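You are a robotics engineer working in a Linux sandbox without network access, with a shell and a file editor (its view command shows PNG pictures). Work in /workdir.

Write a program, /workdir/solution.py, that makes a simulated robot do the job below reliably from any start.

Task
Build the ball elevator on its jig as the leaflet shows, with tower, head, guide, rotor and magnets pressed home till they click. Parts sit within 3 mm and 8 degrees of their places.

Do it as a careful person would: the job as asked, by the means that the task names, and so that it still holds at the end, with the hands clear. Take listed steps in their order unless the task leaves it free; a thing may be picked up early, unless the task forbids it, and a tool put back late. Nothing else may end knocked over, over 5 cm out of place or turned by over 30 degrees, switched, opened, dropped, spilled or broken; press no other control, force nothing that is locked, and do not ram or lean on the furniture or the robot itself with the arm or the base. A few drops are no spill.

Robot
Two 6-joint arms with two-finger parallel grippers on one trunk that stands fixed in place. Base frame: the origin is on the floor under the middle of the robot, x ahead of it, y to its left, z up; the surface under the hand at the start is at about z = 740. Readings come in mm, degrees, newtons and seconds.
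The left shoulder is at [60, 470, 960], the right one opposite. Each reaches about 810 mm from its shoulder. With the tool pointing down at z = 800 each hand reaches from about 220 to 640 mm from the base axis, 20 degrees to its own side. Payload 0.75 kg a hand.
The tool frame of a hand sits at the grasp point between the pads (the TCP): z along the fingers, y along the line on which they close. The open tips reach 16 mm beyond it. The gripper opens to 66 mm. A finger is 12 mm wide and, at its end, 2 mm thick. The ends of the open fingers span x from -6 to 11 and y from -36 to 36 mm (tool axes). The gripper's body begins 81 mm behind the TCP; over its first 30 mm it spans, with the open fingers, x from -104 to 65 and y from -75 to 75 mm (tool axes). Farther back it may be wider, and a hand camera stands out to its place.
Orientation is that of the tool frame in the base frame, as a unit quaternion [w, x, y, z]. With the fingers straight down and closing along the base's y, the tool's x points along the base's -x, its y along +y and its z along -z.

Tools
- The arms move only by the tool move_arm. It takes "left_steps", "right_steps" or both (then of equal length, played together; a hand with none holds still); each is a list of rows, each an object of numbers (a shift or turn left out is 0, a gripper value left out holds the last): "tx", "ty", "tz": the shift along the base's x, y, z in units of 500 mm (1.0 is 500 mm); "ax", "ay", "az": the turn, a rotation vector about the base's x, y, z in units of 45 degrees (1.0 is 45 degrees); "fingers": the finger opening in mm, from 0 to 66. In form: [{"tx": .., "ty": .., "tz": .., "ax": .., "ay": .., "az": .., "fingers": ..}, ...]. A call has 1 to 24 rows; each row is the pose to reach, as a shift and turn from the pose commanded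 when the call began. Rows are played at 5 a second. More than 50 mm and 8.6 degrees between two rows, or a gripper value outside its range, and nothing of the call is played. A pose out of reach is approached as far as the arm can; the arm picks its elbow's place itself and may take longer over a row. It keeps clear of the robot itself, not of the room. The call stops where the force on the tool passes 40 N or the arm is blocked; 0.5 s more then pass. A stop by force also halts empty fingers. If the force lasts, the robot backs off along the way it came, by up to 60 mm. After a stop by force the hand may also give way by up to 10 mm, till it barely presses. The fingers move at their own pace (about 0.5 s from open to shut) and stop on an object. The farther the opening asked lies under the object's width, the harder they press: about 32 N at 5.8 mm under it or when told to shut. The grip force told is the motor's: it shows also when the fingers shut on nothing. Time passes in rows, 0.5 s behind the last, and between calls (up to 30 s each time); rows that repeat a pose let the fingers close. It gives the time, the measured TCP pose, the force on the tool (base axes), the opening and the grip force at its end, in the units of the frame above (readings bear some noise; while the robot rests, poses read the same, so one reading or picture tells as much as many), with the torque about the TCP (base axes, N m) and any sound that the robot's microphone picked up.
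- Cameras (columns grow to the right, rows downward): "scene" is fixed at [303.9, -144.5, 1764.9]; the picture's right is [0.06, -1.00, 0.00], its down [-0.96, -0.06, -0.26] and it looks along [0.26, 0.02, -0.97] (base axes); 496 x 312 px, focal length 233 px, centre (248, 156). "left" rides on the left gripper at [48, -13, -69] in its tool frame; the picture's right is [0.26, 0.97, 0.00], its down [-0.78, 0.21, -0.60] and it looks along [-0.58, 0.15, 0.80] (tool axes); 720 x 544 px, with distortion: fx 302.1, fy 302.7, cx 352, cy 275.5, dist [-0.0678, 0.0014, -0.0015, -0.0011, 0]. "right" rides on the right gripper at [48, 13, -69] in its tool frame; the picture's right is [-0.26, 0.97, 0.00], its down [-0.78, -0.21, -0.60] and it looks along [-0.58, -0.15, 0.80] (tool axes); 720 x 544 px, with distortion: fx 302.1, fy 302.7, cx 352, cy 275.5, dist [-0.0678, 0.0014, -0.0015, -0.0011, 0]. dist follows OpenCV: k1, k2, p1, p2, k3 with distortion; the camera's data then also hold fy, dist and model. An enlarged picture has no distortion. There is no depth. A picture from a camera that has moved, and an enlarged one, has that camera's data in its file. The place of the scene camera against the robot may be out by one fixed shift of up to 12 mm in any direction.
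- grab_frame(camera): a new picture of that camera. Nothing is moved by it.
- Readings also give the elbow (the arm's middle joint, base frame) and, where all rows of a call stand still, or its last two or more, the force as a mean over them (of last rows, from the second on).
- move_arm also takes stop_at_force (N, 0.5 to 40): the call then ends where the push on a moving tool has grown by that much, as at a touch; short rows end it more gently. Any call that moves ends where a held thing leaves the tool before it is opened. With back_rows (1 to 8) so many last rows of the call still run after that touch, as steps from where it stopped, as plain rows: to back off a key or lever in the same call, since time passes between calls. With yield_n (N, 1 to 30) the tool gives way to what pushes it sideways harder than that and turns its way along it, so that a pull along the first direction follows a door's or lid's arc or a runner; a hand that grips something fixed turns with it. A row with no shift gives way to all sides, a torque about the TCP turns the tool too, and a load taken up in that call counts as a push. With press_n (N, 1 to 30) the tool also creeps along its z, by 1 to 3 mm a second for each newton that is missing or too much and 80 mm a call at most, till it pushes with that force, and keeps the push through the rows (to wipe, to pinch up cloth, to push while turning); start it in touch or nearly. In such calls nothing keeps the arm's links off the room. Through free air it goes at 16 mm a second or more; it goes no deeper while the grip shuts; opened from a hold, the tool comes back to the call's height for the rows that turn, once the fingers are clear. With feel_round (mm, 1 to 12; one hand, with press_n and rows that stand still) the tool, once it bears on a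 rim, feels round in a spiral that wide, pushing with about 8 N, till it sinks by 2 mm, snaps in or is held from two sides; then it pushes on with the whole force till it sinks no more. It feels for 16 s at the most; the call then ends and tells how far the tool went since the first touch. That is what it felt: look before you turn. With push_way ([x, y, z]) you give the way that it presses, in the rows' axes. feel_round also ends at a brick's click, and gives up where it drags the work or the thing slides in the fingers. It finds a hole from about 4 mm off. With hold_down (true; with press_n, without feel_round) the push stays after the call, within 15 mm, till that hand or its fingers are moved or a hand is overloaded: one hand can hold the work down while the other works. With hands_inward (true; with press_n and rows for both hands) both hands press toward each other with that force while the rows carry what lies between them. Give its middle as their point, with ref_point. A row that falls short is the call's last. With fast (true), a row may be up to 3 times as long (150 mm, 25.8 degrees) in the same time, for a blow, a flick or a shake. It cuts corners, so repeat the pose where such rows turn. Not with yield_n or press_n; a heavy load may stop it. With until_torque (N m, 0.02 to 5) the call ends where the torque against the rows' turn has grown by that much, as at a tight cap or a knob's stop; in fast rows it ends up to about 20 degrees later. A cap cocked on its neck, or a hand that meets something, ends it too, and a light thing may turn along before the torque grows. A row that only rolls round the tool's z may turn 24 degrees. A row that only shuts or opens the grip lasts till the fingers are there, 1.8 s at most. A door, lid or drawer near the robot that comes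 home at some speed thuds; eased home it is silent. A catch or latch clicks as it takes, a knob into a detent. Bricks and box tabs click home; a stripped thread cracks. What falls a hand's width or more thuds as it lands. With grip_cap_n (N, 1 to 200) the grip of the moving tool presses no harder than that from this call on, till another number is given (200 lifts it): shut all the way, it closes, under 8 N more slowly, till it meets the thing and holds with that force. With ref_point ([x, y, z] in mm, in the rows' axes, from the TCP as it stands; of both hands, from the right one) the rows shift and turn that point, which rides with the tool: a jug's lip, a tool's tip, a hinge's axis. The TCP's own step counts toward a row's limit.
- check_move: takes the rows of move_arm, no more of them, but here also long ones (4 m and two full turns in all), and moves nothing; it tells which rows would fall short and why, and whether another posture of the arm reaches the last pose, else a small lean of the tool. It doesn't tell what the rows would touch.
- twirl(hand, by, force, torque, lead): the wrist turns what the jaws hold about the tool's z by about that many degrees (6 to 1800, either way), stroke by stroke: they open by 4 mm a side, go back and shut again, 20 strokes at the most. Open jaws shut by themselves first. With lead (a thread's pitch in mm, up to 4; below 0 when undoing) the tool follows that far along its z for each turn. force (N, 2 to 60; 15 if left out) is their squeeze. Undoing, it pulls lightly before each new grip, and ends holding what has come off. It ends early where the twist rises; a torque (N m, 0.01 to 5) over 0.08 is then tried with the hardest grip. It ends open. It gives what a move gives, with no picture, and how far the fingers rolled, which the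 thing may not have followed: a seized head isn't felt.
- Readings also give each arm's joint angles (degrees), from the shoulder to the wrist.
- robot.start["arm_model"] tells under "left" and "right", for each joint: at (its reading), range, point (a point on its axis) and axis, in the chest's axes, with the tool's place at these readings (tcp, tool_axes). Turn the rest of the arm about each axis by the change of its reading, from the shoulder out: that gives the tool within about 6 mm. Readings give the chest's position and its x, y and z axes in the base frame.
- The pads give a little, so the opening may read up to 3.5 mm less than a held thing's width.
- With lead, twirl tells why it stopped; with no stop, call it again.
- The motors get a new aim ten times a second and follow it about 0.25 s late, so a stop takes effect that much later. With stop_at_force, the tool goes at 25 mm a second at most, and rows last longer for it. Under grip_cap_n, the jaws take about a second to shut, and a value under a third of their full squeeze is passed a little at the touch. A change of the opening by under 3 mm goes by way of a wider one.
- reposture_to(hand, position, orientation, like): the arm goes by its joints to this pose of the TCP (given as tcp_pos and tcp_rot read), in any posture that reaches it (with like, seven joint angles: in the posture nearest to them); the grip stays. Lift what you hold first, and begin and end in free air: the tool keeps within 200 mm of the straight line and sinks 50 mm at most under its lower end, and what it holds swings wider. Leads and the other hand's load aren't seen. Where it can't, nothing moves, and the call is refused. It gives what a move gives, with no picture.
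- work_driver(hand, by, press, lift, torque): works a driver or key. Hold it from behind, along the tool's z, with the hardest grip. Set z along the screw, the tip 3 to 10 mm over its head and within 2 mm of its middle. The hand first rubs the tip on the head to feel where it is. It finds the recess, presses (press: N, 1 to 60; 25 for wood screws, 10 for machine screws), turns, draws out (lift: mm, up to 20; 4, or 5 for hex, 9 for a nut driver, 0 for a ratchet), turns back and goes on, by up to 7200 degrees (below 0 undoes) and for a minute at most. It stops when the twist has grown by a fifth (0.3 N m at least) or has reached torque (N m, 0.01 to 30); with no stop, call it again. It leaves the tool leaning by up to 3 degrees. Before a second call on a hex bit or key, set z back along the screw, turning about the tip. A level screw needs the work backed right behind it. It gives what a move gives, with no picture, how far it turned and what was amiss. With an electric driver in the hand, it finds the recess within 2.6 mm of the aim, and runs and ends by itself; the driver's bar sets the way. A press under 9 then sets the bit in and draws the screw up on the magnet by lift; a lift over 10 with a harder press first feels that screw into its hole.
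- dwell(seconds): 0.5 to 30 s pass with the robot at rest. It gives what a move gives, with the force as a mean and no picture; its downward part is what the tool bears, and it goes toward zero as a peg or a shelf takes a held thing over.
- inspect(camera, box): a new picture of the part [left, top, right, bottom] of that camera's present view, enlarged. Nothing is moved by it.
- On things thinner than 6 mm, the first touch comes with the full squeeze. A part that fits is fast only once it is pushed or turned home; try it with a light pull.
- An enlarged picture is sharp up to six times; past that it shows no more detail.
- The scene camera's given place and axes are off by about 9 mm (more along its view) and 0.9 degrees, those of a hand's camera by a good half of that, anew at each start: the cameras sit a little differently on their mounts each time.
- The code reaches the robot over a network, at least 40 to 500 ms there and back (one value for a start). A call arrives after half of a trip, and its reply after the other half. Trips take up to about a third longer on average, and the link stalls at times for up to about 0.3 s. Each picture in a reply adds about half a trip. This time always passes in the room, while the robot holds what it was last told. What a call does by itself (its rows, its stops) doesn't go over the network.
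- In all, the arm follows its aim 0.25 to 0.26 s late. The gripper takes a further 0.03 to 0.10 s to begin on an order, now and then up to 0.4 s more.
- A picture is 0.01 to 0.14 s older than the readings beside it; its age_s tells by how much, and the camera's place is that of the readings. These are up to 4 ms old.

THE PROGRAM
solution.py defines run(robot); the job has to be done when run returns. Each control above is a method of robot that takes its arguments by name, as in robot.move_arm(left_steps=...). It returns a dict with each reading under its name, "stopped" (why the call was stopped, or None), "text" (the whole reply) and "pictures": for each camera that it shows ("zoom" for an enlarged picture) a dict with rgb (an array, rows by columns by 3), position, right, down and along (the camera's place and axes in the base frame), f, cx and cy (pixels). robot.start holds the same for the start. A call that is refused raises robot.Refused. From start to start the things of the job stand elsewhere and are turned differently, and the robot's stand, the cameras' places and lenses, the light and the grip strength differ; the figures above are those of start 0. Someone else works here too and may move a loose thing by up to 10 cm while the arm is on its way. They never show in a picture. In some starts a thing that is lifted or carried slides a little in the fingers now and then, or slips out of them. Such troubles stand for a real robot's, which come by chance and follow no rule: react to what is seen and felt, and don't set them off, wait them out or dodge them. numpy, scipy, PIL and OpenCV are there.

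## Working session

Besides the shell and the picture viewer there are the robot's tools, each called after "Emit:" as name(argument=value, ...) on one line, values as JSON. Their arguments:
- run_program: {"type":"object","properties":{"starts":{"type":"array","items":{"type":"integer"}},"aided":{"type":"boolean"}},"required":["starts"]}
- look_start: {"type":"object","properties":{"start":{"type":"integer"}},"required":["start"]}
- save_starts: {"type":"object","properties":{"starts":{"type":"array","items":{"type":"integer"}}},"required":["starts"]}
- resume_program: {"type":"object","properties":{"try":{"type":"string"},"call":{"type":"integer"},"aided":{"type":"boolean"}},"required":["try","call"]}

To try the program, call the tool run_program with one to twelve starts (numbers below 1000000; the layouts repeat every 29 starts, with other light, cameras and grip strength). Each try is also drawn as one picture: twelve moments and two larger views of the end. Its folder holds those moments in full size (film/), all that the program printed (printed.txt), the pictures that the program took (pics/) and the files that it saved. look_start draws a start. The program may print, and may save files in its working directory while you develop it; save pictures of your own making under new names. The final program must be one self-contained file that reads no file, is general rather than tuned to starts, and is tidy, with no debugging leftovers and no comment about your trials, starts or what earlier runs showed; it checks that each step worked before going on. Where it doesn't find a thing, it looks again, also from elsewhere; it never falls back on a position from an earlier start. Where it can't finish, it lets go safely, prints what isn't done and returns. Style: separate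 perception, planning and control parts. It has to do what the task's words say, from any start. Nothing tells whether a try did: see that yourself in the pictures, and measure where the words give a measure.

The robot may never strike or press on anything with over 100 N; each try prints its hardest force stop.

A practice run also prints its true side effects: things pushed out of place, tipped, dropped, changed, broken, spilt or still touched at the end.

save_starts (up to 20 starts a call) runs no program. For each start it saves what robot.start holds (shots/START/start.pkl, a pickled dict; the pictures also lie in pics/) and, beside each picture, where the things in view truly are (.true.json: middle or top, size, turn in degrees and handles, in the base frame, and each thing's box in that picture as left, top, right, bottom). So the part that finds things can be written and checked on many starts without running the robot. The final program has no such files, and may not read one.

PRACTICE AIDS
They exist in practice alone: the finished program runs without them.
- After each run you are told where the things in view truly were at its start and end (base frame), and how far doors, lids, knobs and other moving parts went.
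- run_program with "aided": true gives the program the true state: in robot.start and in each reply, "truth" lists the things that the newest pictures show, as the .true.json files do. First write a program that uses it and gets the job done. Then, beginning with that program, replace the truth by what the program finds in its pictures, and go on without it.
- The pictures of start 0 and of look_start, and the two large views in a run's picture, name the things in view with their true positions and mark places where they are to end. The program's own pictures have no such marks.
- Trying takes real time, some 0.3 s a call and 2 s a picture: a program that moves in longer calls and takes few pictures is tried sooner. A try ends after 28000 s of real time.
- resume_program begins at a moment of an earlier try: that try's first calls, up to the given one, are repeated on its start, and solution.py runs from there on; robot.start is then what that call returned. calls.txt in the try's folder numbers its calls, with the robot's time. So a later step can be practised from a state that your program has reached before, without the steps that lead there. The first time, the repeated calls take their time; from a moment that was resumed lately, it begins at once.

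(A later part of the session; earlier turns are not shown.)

```bash
cd /workdir && wc -l src/*.py && cat tools/mk.sh tools/build.sh tools/lg.sh && cat exp/main.py tools/debug.py
```

```text
    19 src/00_head.py
   276 src/10_geometry.py
    77 src/15_kinematics.py
   145 src/20_shapes.py
   319 src/30_vision.py
   136 src/35_map.py
   393 src/40_finding.py
   199 src/50_space.py
   214 src/55_grasps.py
   100 src/57_site.py
   233 src/60_control.py
   262 src/70_bench.py
   312 src/80_handling.py
   200 src/90_job.py
  2885 total
#!/bin/bash
# mk.sh [RUN CALL]: debug build, optionally resuming from a saved state
cd /workdir; if [ -n "$1" ]; then ls runs/$1/state_$2.pkl; echo "RESUME = '$1/state_$2.pkl'"  > tmp/resume.py; else echo "RESUME = None" > tmp/resume.py; fi
tools/build.sh tools/debug.py tmp/resume.py exp/main.py; python3 -m pyflakes solution.py 2>/dev/null | grep -v "redefinition of unused 'run'"
#!/bin/bash
# usage: build.sh [extra files appended]
cd /workdir; cat src/*.py "$@" > solution.py; python3 -m py_compile solution.py && wc -l solution.py; rm -rf __pycache__
#!/bin/bash
# compact log view: lg.sh RUN [from-call] [to-call]
awk -v a=${2:-0} -v b=${3:-99999} '($1+0>=a && $1+0<=b) || $1!~/^[0-9]+$/' /workdir/runs/$1/log.txt | awk '/   try /{printf " %s=%s%s",$5,$6,($7=="True"?"+":"");next}{printf "\n%s",$0}' | tr -s ' ' | cut -c1-${W:-220}; echo
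def run(robot):
    robot = Spy(robot)
    job = restore(RESUME, robot) if RESUME else Job(robot)
    try: job.build()
    except Exception: log(_tb.format_exc()[-900:])
    finally:
        print(job.shortcomings(), sum('SETBACK' in l for l in _LOG), 'setbacks; cpu', round(_time.process_time() - _T0)); dump()

import pickle as _pickle, time as _time, traceback as _tb
np.set_printoptions(precision=2, suppress=True, linewidth=220)
_LOG, _KEPT, _T0 = [], [], _time.process_time()
_STATE = {'t': 0, 'calls': 0}
def log(*a):
    _LOG.append("%4d %5.0f %4.0f " % (_STATE['calls'], _STATE['t'], _time.process_time() - _T0) + " ".join("%.2f" % x if isinstance(x, (float, np.floating)) else str(x) for x in a))
def keep(tag, view, *bodies, **extra):
    sc = [(b.T, 'hand' if b.shape is HAND_BODY else float(b.shape.pieces[0][0, 1] + 0.4) * 2) for b in view.screens]
    _KEPT.append(dict(tag=tag, call=_STATE['calls'], jpg=cv2.imencode('.jpg', view.rgb, [1, 97, cv2.IMWRITE_JPEG_SAMPLING_FACTOR, cv2.IMWRITE_JPEG_SAMPLING_FACTOR_444])[1], f=view.f, middle=view.middle, camera=view.camera.T, hand=view.limb and view.limb.hand,
                      reading=view.reading, screens=sc, bodies=[(b.kind, b.T) for b in bodies], **extra))
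def dump(**extra):
    open('log.txt', 'w').write("\n".join(_LOG) + "\n")
    _pickle.dump(dict(kept=_KEPT, **extra), open('kept.pkl', 'wb'))
class Spy:
    def __init__(self, robot):
        self._r, self.start, self.Refused, self.truth = robot, robot.start, robot.Refused, []; self.seen = {}
    def __getattr__(self, name):
        def call(**k):
            _STATE['calls'] += 1
            r = getattr(self._r, name)(**k)
            _STATE['t'] = r.get('t', _STATE['t'])
            if r.get('truth'): self.truth = r['truth']; self.seen.update({(t['name'], tuple(t['centre'])): t for t in self.truth})
            for l in r['text'].split('\n'):
                if l.startswith('heard') or r['stopped'] and not l.startswith(('left_', 'right_', 't:', 'chest', 'truth')): log('   try >>', r['heard'].replace(' ', '').upper()) if l.startswith('heard') else log('   >>', l[:300])
            return r
        return call
def save(obj, name):
    names = {id(v): ('g', k) for k, v in globals().items() if isinstance(v, (type, Shape)) and not k.startswith('_') and getattr(v, '__module__', '') == Spy.__module__}
    names.update({id(v): ('s', k) for k, v in SHAPES.items()})
    class P(_pickle.Pickler):
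        def persistent_id(self, o): return ('r', 0) if isinstance(o, Spy) else names.get(id(o))
    with open('state_%s.pkl' % name, 'wb') as f: P(f).dump((obj, dict(_STATE)))
    log('SAVED', name); open('log.txt', 'w').write('\n'.join(_LOG) + '\n')
def restore(path, robot):
    class U(_pickle.Unpickler):
        def persistent_load(self, p): return robot if p[0] == 'r' else SHAPES[p[1]] if p[0] == 's' else globals()[p[1]]
    obj, st = U(open('/workdir/runs/' + path, 'rb')).load(); _STATE.update(st)
    return obj
```

```bash
cd /workdir && cat src/90_job.py
```

```text
# ======================================================================================================
# The job
# ======================================================================================================

class Job(Fitter):
    """Goes through the leaflet's steps, checks each, and starts a step over where it went wrong."""

    MOST_ROUNDS, MOST_SETBACKS = 90, 9

    def __init__(self, robot):
        super().__init__(robot)
        self.site, self.sited, self.finished = None, False, False
        self.setbacks, self.unsettled = 0, False
        self.shunned = {kind: np.zeros((2, len(grasps(kind).costs))) for kind in PARTS}
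        self.pressed = Counter()

    def build(self):
        for _ in range(self.MOST_ROUNDS):
            try:
                save(self, _STATE["calls"])
                self.advance()
            except (Setback, self.rig.robot.Refused) as setback:
                log("SETBACK", setback)
                self.setbacks, self.unsettled = self.setbacks + 1, True
                if self.setbacks > self.MOST_SETBACKS:
                    raise
            if self.finished:
                return
        raise Setback("too many steps had to be done over")

    def advance(self):
        """Does the next thing that has to be done."""
        if self.site is None:
            self.things, self.jig = [], None
            self.calibrate()
            self.survey()
            self.site, self.unsettled = Site(self.limbs), False
        elif self.unsettled:
            self.recover()
        elif not self.sited and len(self.built) == 1:
            self.site_jig()
        elif loose := self.loose_parts():
            self.mend(loose[0])
        elif steps := self.open_steps():
            self.bring(*steps[0])
        else:
            self.audit((-60, 60))
            if not self.loose_parts() and not self.open_steps():
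                for arm in self.arms:
                    self.go(arm, PARKED)
                self.finished = True

    def open_steps(self):
        """The kind, host and seat of each part that is still to go onto what is built, in the leaflet's order."""
        steps = []
        for kind, join in JOINS.items():
            taken = [part.seat[:3, 3] for part in self.built if part.kind == kind]
            for host in (thing for thing in self.built if thing.kind == join.host):
                seats = [turn(Z * 120 * place) @ join.seat for place in range(PARTS.count(kind))]
                steps += [(kind, host, seat) for seat in sorted(seats, key=lambda seat: (host.T @ seat)[2, 3])
                          if all(norm(seat[:3, 3] - spot) > 20 for spot in taken)]
        return steps

    def site_jig(self):
        """One step towards having the jig where both arms can work on it."""
        path, blockers = self.site.way(self.jig, self.lying)
        carried = [arm.held for arm in self.arms if arm.held]
        if not len(path):
            self.sited = True
        elif carried or blockers:
            part = (carried + blockers)[0]
            self.carry(part, Route(self.limbs, part, None, self.lying, reserved=[Thing("jig", T) for T in path[::4]]))
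        else:
            self.slide_jig(path)

    def bring(self, kind, host, seat):
        """Gets a part of this kind into its seat, or one leg of the way there."""
        def candidates():
            return [thing for thing in self.things if thing.kind == kind and thing not in self.built]

        if not candidates():
            self.search()
        if not candidates():
            raise Setback("the %s can't be found" % kind)
        carried = [arm.held for arm in self.arms if arm.held]
        part = (carried + candidates())[0]
        if part.kind == kind:
            self.carry(part, Route(self.limbs, part, host.T @ seat, self.lying, self.fees(kind)), host)
        else:
            self.carry(part, Route(self.limbs, part, None, self.lying))

    def carry(self, part, route, host=None):
        """Takes a part, unless it is held already, and brings it to the route's next stop."""
        arm = next((arm for arm in self.arms if arm.held is part), None)
        may_fit = arm is None or self.setbacks % 2 == 1
        if arm is None:
            hold = route.first_hold(part.T, self.shunned[part.kind])
            if hold is None:
                return self.rake(part)
            side, index, twist = hold
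            arm, tools = self.arms[side], route.holds.tools
            log("PICK", part.kind, arm.hand, tools[index][:3, 2], tools[index][:3, 1], route.holds.widths[index])
            self.shunned[part.kind][side] += 0.5 * (np.abs(tools[:, :3, :3] - tools[index, :3, :3]).max((1, 2)) < 0.3) * (self.setbacks > 0)
            self.pick(arm, part, twist, tools[index], route.holds.widths[index])
        goal, final = route.goal(arm.limb, arm.in_hand, arm.opening, may_fit)
        if final:
            self.insert(arm, host, inverse(host.T) @ goal)
            self.audit((0,))
            if part in self.built:
                self.setbacks = 0
        else:
            log("SET DOWN", goal[:3, 3])
            self.set_down(arm, goal)

    def audit(self, asides):
        """Looks at the elevator with both cameras. A part that isn't on it after all is looked for."""
        top = max(apply(thing.T, thing.shape.corners)[:, 2].max() for thing in self.built)
        middle = np.r_[self.jig.centre[:2], (top + TABLE) / 2]
        views = [self.view(arm, middle, 85, self.towards(arm, middle, 35, aside), 230, 25)
                 for aside in asides for arm in self.arms if not arm.held]
        supports = fit_elevator(views, self.built)
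        log("audit", self.rig.catches, *["%s %d z%.1f %.1f/%.0f" % (p.kind[:3], 100 * supports[p], difference(p.seat, p.local)[2], *gap(p.seat, p.local)) for p in self.built[1:]])
        for view in views: keep("audit", view, *self.built)
        if supports[self.jig] < 0.45:
            raise Setback("the elevator isn't where it was")
        for part in self.built[1:]:
            if all(supports[rider] < 0.42 for rider in self.built if part in rider.chain()) and part in self.things:
                self.lose(part)

    def loose_parts(self):
        """The parts that stand out of their seats and, while a click is owed, all that click; the worst first."""
        owed = sum(JOINS[part.kind].clicks for part in self.built[1:]) > self.rig.catches
        faults = {part: max(np.divide(gap(part.seat, part.local), (2.2, 6))) for part in self.built[1:]}
        loose = [part for part, fault in faults.items()
                 if fault > 1 and self.pressed[part] < 3 or owed and JOINS[part.kind].clicks and self.pressed[part] < 2]
        return sorted(loose, key=lambda part: self.pressed[part] - faults[part])

    def mend(self, part):
        carried = [arm.held for arm in self.arms if arm.held]
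        if carried:
            return self.carry(carried[0], Route(self.limbs, carried[0], None, self.lying))
        self.pressed[part] += 1
        self.press(part)
        self.audit((0,))
        if not self.loose_parts() and sum(JOINS[part.kind].clicks for part in self.built[1:]) <= self.rig.catches:
            self.pressed.clear()

    def recover(self):
        """Gets the hands clear after a setback, and finds the jig and any dropped part anew."""
        for arm in self.arms:
            if arm.clasped:
                self.rig.relax(arm)
                self.let_go(arm)
        dropped = []
        for arm in self.arms:
            if arm.held:
                self.rig.grip(arm, 0)
                if arm.opening < 2:
                    arm.held.local = arm.tool @ arm.in_hand
                    dropped.append(arm.held)
                    self.things.remove(arm.held)
                    arm.held = None
        before = self.jig.T
        self.locate_jig()
        self.sited &= np.less(gap(before, self.jig.T), (15, 8)).all()
        self.unsettled = False
        if len(self.built) > 1:
            self.audit((-40, 40))
        for part in dropped:
            self.search(part.centre)

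    def give_up(self):
        """Puts down what is carried, lets go of the rest and takes the hands away, as far as that can be done."""
        for arm in self.arms:
            with suppress(Exception):
                if arm.clasped:
                    self.let_go(arm)
                if arm.held:
                    self.set_down(arm, Route(self.limbs, arm.held, None, self.lying).goal(arm.limb, arm.in_hand, arm.opening, False)[0])
            with suppress(Exception):
                self.go(arm, PARKED)

    def shortcomings(self):
        parts = self.built[1:]
        lacks = ["%d %s not in" % (count, kind) for kind, count in (Counter(PARTS) - Counter(part.kind for part in parts)).items()]
        lacks += ["the %s is out of its seat" % part.kind for part in parts if np.greater(gap(part.seat, part.local), (3, 8)).any()]
        return lacks + ["a click wasn't heard"] * (sum(JOINS[part.kind].clicks for part in parts) > self.rig.catches)


def run(robot):
    job = Job(robot)
    try:
        job.build()
    except Exception as error:
        print("Stopped:", error)
        job.give_up()
    lacks = job.shortcomings()
    print("Not done: " + "; ".join(lacks) if lacks else "The ball elevator is built.")
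```

```bash
cd /workdir && cat src/80_handling.py
```

```text
# ======================================================================================================
# Control: taking parts, setting them down and putting them in
# ======================================================================================================

class Fitter(Bench):
    """The bench with the skills of handling parts."""

    def glance(self, arm, part, T):
        """The pose of a part as this hand's camera sees it from close by, or None if it isn't near pose T."""
        if part in self.built:
            twist = inverse(part.T) @ arm.bias @ T
            self.line_up(arm, apply(arm.tool, PAD), 45)
            return inverse(arm.bias) @ part.T @ twist
        seen = Thing(part.kind, T)
        view = self.rig.look(arm, seen.centre, seen.shape.radius + 10)
        trials = []
        for reaches in ((2, 1.2, 0.7), (5, 3.5, 2, 1.2, 0.7)):
            seen.local = T
            fit([(view, seen)], [seen], [level_tie(seen, 2, 0.7, seen.shape.radius / 60, 2)], reaches, self.near(part), 150)
            trials.append((quality(view, seen, self.near(part)), seen.T))
        score, seen.local = max(trials, key=first)
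        log("   glance", part.kind, score, seen.centre - apply(T, seen.shape.centre), gap(T, seen.T)[1]), keep("glance", view, seen)
        return seen.T if score > SURE[part.kind] - 0.1 else None

    def seize(self, arm, part, twist, grasp, width):
        """Shuts the fingers on a part, turned by the twist, with the tool at the grasp in its frame.

        Gives the part's pose in the tool frame just before they shut, or None if it isn't there.
        """
        rig, T, arm.bias = self.rig, part.T @ twist, np.eye(4)
        opening = widest_opening(arm.limb, T @ grasp, width, self.space(arm, [part], other=False))
        rig.grip(arm, opening)
        self.go(arm, arm.limb.posture(T @ grasp @ shift(z=-STAND_OFF)))
        for back in (14, 0):
            T = self.glance(arm, part, T)
            if T is None:
                self.withdraw(arm)
                return None
            rig.slide(arm, T @ grasp @ shift(z=-back), free=back > 0)
            rig.settle(arm, T @ grasp @ shift(z=-back), (1.2, 1, 1.2 + back / 7, 1.5, 1.5, 1.5), pose(PAD), 4)
        if part is self.jig:
            self.feed(arm, shift(z=-2) @ T @ grasp, -Z, PAD, 2)
        in_hand, arm.clasped = inverse(arm.tool) @ T, part
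        rig.relax(arm)
        rig.grip(arm, 0)
        log("   gripped", part.kind, arm.opening, width, difference(inverse(in_hand), grasp))
        if not -4 < arm.opening - width < 2:
            self.let_go(arm, width)
            raise Setback("the fingers missed the %s" % part.kind)
        return in_hand

    def pick(self, arm, part, twist, grasp, width):
        """Takes a loose part and lifts it."""
        rig, in_hand = self.rig, self.seize(arm, part, twist, grasp, width)
        if in_hand is None:
            if not self.pinpoint(part):
                self.lose(part)
            raise Setback("the %s isn't where it was" % part.kind)
        self.map.drop(part)
        x, _, z, _, angle, _ = difference(pose(PAD), in_hand @ grasp @ pose(PAD))
        arm.held, arm.clasped = part, None
        arm.in_hand = shift(x, 0, z) @ turn_about(PAD, Y * angle) @ inverse(grasp)
        rig.slide(arm, shift(z=35) @ arm.tool, 40)
        self.check_hold(arm)

    def check_hold(self, arm):
        """Looks how the part lies in the fingers."""
        part = arm.held
        view = self.rig.look(arm, apply(arm.tool @ arm.in_hand, part.shape.centre), part.shape.radius + 6)
        score, in_hand = find_in_hand(view, part.kind, arm.in_hand, [Thing(each.kind, inverse(arm.bias) @ each.T) for each in self.built])
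        log("   hold", part.kind, score, arm.opening, difference(pose(PAD), in_hand @ inverse(arm.in_hand) @ pose(PAD)))
        keep("hold", view, Thing(part.kind, arm.tool @ in_hand))
        if arm.opening < 2:
            raise Setback("the %s has left the fingers" % part.kind)
        if score > 0.4:
            arm.in_hand = in_hand

    def withdraw(self, arm, by=STAND_OFF):
        self.rig.slide(arm, arm.tool @ shift(z=-by))

    def let_go(self, arm, width=0):
        part, arm.held, arm.clasped = arm.held or arm.clasped, None, None
        space = self.space(arm, [part], other=False)
        self.rig.grip(arm, widest_opening(arm.limb, arm.bias @ arm.tool, max(width, arm.opening), space))
        self.withdraw(arm)

    def set_down(self, arm, goal):
        """Lays the held part down at this pose, and looks how it has come to lie."""
        part, tool, arm.bias = arm.held, goal @ inverse(arm.in_hand), np.eye(4)
        self.go(arm, arm.limb.posture(shift(z=35) @ tool))
        self.check_hold(arm)
        tool = goal @ inverse(arm.in_hand)
        self.rig.slide(arm, shift(z=5) @ tool)
        self.feed(arm, shift(z=-5) @ tool, -Z, apply(arm.in_hand, part.shape.centre), 2)
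        part.local = arm.tool @ arm.in_hand
        self.let_go(arm)
        if not self.pinpoint(part):
            self.lose(part)

    def rake(self, part):
        """Draws a part that can't be gripped where it lies to a handier place."""
        side, opening, tools = rake_stroke(self.limbs, part, self.lying)
        arm = self.arms[side]
        log("RAKE", part.kind, tools[1][:3, 3], tools[3][:3, 3])
        self.go(arm, arm.limb.posture(tools[0]), opening)
        self.rig.slide(arm, shift(z=6) @ tools[1])
        self.rig.settle(arm, tools[1], (3, 3, 3, 3, 3, 3), pose(PAD), 3)
        for tool in tools[2:]:
            self.rig.slide(arm, tool, 35)
        part.local = pose(0.8 * (tools[3] - tools[1])[:3, 3]) @ part.T
        self.lose(part)

    def slide_jig(self, path):
        """Takes the jig by its wall and slides it along these poses, as far as one hold allows."""
        side, index, count = jig_hold(self.limbs, path, Space(self.lying[1:]))
        arm, holds = self.arms[side], grasps("jig")
        log("SLIDE JIG", arm.hand, path[count - 1][:2, 3], turn_of(path[count - 1])[2], count)
        in_hand = self.seize(arm, self.jig, np.eye(4), holds.tools[index], holds.widths[index])
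        self.rig.haul(arm, path[2:count:2] @ inverse(path[0]) @ arm.tool)
        self.jig.local = arm.tool @ in_hand
        self.let_go(arm)
        self.locate_jig()

    def post_observer(self, arm, point):
        """Brings the other hand's camera to where it sees this point from the side; tells whether it could."""
        observer = self.rig.other(arm)
        directions = heading(np.arange(0, 360, 15), np.array([[12], [25], [40], [55]])).reshape(-1, 3)
        postures, directions = lookouts(observer.limb, point, directions, (150, 200, 260, 330))
        eyes = apply_each(observer.limb.tool(postures), observer.limb.mount[:3, 3])
        own = unit(arm.limb.camera(arm.reading)[:3, 3] - point)
        costs = 3 * (directions @ own) ** 2 + norm(eyes - point, axis=1) / 150 + 0.3 * effort(postures, observer.q)
        screens = [Body(arm.tool, finger_shape(round(arm.opening))), Body(arm.tool, HAND_BODY)] + self.built
        spots = apply(arm.tool @ arm.in_hand, arm.held.shape.skin)
        costs += 4 * hidden_shares(spots[np.argsort(norm(spots - point, axis=1))[:24]], directions, screens)
        index = first_clear(observer.limb, postures, costs, observer.balls(), self.space(observer), 38)
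        if index is not None:
            stations = find_path(observer.limb, observer.q, postures[index], observer.balls(), self.space(observer), self.margin)
            if stations is not None:
                self.rig.follow(observer, joined(stations, 10))
                return True
        return False

    def best_hold(self, arm, part, other):
        """The cost, twist, grasp and width of this arm's best hold on a part of the elevator."""
        holds = grasps(part.kind)
        costs, twists = hold_costs(arm.limb, part.kind, holds, part.T, 0 * Z, self.space(arm, [part], other))
        costs += np.where(holds.costs < ONLY_TO_CARRY, holds.costs / 2, np.inf)
        best = costs.argmin()
        return costs[best], twists[best], holds.tools[best], holds.widths[best]

    def steadying_hold(self, arm, other):
        """The cost, part, twist, grasp and width with which this arm best steadies the elevator."""
        options = []
        for part in self.built:
            if part.kind in ("tower", "head"):
                cost, *hold = self.best_hold(arm, part, other)
                options.append((cost + 3 * (part.kind == "head"), part, *hold))
        return min(options, key=first)

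    def fees(self, kind):
        """What it costs the other hand when each arm presses in a part of this kind."""
        return [self.steadying_hold(self.rig.other(arm), False)[0] if kind in LEVEL else 0 for arm in self.arms]

    def steady(self, holder):
        cost, *hold = self.steadying_hold(holder, True)
        log("STEADY", hold[0].kind, cost, hold[2][:3, 2], apply(hold[2], PAD))
        if np.isinf(cost):
            raise Setback("the elevator can't be held")
        self.seize(holder, *hold)
        self.rig.relax(holder)

    def line_up(self, arm, point, radius, observed=False):
        """Measures the elevator round this point, any held part, and how far this arm's reckoning is off the map."""
        built, tool = self.built, Body(arm.bias @ arm.tool)
        views = [self.rig.look(arm, point, each) for each in (90, radius)]
        for view in views:
            view.camera.local, view.camera.on = arm.limb.mount, tool
        bodies, ties = list(built), [Tie(tool, (1.5, 0.4), axes=pose(PAD))] + seat_ties(built[1:])
        if arm.held:
            bodies.append(Thing(arm.held.kind, arm.in_hand, tool))
            ties.append(hold_tie(bodies[-1], tool, 0.5))
        free, pairs = [tool] + bodies[1:], list(itertools.product(views, bodies))
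        if observed:
            view = self.rig.look(self.rig.other(arm), point, 1.5 * radius)
            view.screens[1:] = [Body(np.eye(4), screen.shape, tool) for screen in view.screens[1:]]
            free.append(view.camera)
            ties.append(camera_tie(view, point))
            pairs += [(view, body) for body in bodies if len(trace := Trace(view, body, bodies)) > 0.15 * trace.whole]
            views.append(view)
        before = [part.local for part in built]
        traces, _ = fit(pairs, free, ties, (4, 3, 2, 1.2, 0.7, 0.5), bodies, 120)
        support = mean_support(trace for trace in traces if trace.body in built and trace.view.limb is arm.limb)
        log("   line up", support, (apply(tool.T, PAD) - apply(arm.tool, PAD)).round(1), difference(arm.in_hand, bodies[-1].local).round(1) if arm.held else "",
            " ".join("%s%d=%d" % (t.body.kind[:2], views.index(t.view), 100 * t.support()) for t in traces if len(t) > 20 and (t.body not in built or t.support() < .4)))
        for view in views: keep("line", view, *bodies)
        if support < 0.45:
            for part, T in zip(built, before):
                part.local = T
            raise Setback("the elevator isn't where it was")
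        arm.bias = tool.T @ inverse(arm.tool)
        if arm.held:
            arm.in_hand = bodies[-1].local

    def enter(self, arm, mouth, nose):
        """Takes the nose (a frame riding on the tool) into a hole whose mouth it meets with the tool at this pose."""
        step, at_mouth = arm.surest_step(nose), arm.limb.posture(mouth)
        line = (carry_over(nose) @ arm.limb.rates(at_mouth) @ step)[:3]
        self.rig.settle(arm, arm.limb.tool(at_mouth - 2.5 * step), (0.45, 0.45, 1.6, 1, 1, 1),
                        nose @ pose(axes=axes_from(line, Y)), 10)
        start, arm.way = arm.q, np.sign(step.round(4))
        height = difference(mouth @ nose, arm.tool @ nose)[2]
        for beyond in (0.5, 2, 3.5):
            self.rig.ease({arm: arm.moving_aim(start + (height + beyond) * step, arm.way)})
            log("   try e", str(difference(mouth @ nose, arm.tool @ nose)[:3].round(1).tolist()).replace(" ", ""))
            if difference(mouth @ nose, arm.tool @ nose)[2] < -1.2:
                break

    def feed(self, arm, goal, way, nose, most):
        """Pushes the nose (tool frame) this way till it passes the goal or withstands so many N.

        After a click it presses only a little harder. A hand that steadies the elevator pushes back.
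        """
        rig, catches, holder = self.rig, self.rig.catches, self.rig.other(arm)
        steadied = holder.clasped is not None
        stand, force, counter, trim = holder.tool, 0.0, 0.0, np.zeros(3)
        lever = steadied * (apply(goal, nose)[2] - TABLE - 9) / (apply(stand, PAD)[2] - TABLE - 9)
        short = (apply(goal, nose) - apply(arm.tool, nose)) @ way
        for _ in range(40):
            ahead = (apply(arm.tool, nose) - apply(goal, nose)) @ way + (1.5 if short < 9 else 3)
            aims = {arm: arm.bearing_aim(pose(way * ahead + trim) @ goal, way, force * way, apply(arm.tool, nose))}
            if steadied:
                aims[holder] = holder.bearing_aim(stand, 0 * way, -(lever * force + counter) * way - 4 * Z, apply(stand, PAD))
            rig.ease(aims)
            given = (apply(holder.tool, PAD) - apply(stand, PAD)) @ way
            aside = np.cross(way, np.cross(apply(goal, nose) - apply(arm.tool, nose), way))
            trim = np.clip(trim + 0.6 * unit(aside) * max(norm(aside) - 0.6, 0), -2.5, 2.5)
            counter = np.clip(counter + 0.6 * given, -3, 5)
            before, short = short, (apply(goal, nose) - apply(arm.tool, nose)) @ way + lever * given
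            log("   try", "%.0fN" % force, "%.1f/%.1f%s" % (short, norm(aside), "/%.1f" % given if steadied else ""))
            if short < -3 or force >= most and (before - short < 0.3 or rig.catches > catches and short < 0.5):
                break
            if rig.catches > catches and short < 2.5:
                most = min(most, force + 2)
            force = np.clip(force + (2 + force / 5 if before - short < 0.5 else -1.0 * (before - short > 2)), 0, most)
        rig.relax(*aims)

    def insert(self, arm, host, seat):
        """Puts the held part into its seat on the host and lets go of it. If it won't go in, it is drawn back."""
        rig, part, join = self.rig, arm.held, JOINS[arm.held.kind]
        slant, catches, force = -0.18 * (part.kind in ("motor", "head")), rig.catches, join.force

        def tool_at(height):
            return inverse(arm.bias) @ host.T @ seat @ shift(slant * max(0, height - join.depth), 0, height) @ inverse(arm.in_hand)

        def height():
            return apply(inverse(host.T @ seat) @ arm.bias @ arm.tool @ arm.in_hand, join.nose)[2] - join.nose[2]

        def measure(observed):
            self.check_hold(arm)
            self.line_up(arm, apply(arm.tool @ arm.in_hand, join.nose), 0.6 * part.shape.radius + 16, observed)

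        arm.bias = np.eye(4)
        self.go(arm, arm.limb.posture(tool_at(35)))
        try:
            if part.kind in LEVEL:
                self.steady(rig.other(arm))
            measure(False)
            rig.slide(arm, tool_at(join.depth + 6))
            observed = part.kind not in LEVEL and self.post_observer(arm, apply(host.T @ seat @ shift(z=join.depth + 3), join.nose))
            for _ in range(7):
                if height() > join.depth:
                    measure(observed)
                    self.enter(arm, tool_at(join.depth), arm.in_hand @ pose(join.nose))
                self.feed(arm, tool_at(0), -(tool_at(0) @ arm.in_hand)[:3, 2], apply(arm.in_hand, join.nose), force)
                measure(observed)
                log("FED", part.kind, difference(host.T @ seat @ pose(join.nose), arm.bias @ arm.tool @ arm.in_hand @ pose(join.nose)), rig.catches)
                if rig.catches > catches and height() < 4 or height() < 1.5 and (not join.clicks or force > 1.5 * join.force):
                    return
                if height() < join.depth - 1.5 and force < 1.5 * join.force:
                    force *= 1.3
                else:
                    rig.slide(arm, tool_at(join.depth + 5), free=False)
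                    force = join.force
            raise Setback("the %s didn't go in" % part.kind)
        finally:
            if height() < min(4, join.depth - 2):
                part.local, part.seat, part.on = inverse(host.T) @ arm.bias @ arm.tool @ arm.in_hand, seat, host
                self.let_go(arm)
            else:
                rig.slide(arm, tool_at(35), free=False)
            if rig.other(arm).clasped:
                self.let_go(rig.other(arm))

    def press(self, part):
        """Takes hold of a part of the elevator and presses it home once more."""
        holds = [self.best_hold(arm, part, False) for arm in self.arms]
        costs = np.add([hold[0] for hold in holds], self.fees(part.kind))
        arm = self.arms[costs.argmin()]
        log("PRESS", part.kind, costs)
        if np.isinf(costs.min()):
            raise Setback("the %s can't be reached to press it home" % part.kind)
        if part.kind in LEVEL:
            self.steady(self.rig.other(arm))
        self.seize(arm, part, *holds[costs.argmin()][1:])
        goal = inverse(arm.bias) @ part.on.T @ part.seat @ inverse(part.T) @ arm.bias @ arm.tool
        self.feed(arm, goal, -part.T[:3, 2], PAD, 1.3 * JOINS[part.kind].force)
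        part.local = part.seat
        for each in (arm, self.rig.other(arm)):
            if each.clasped:
                self.let_go(each)
```

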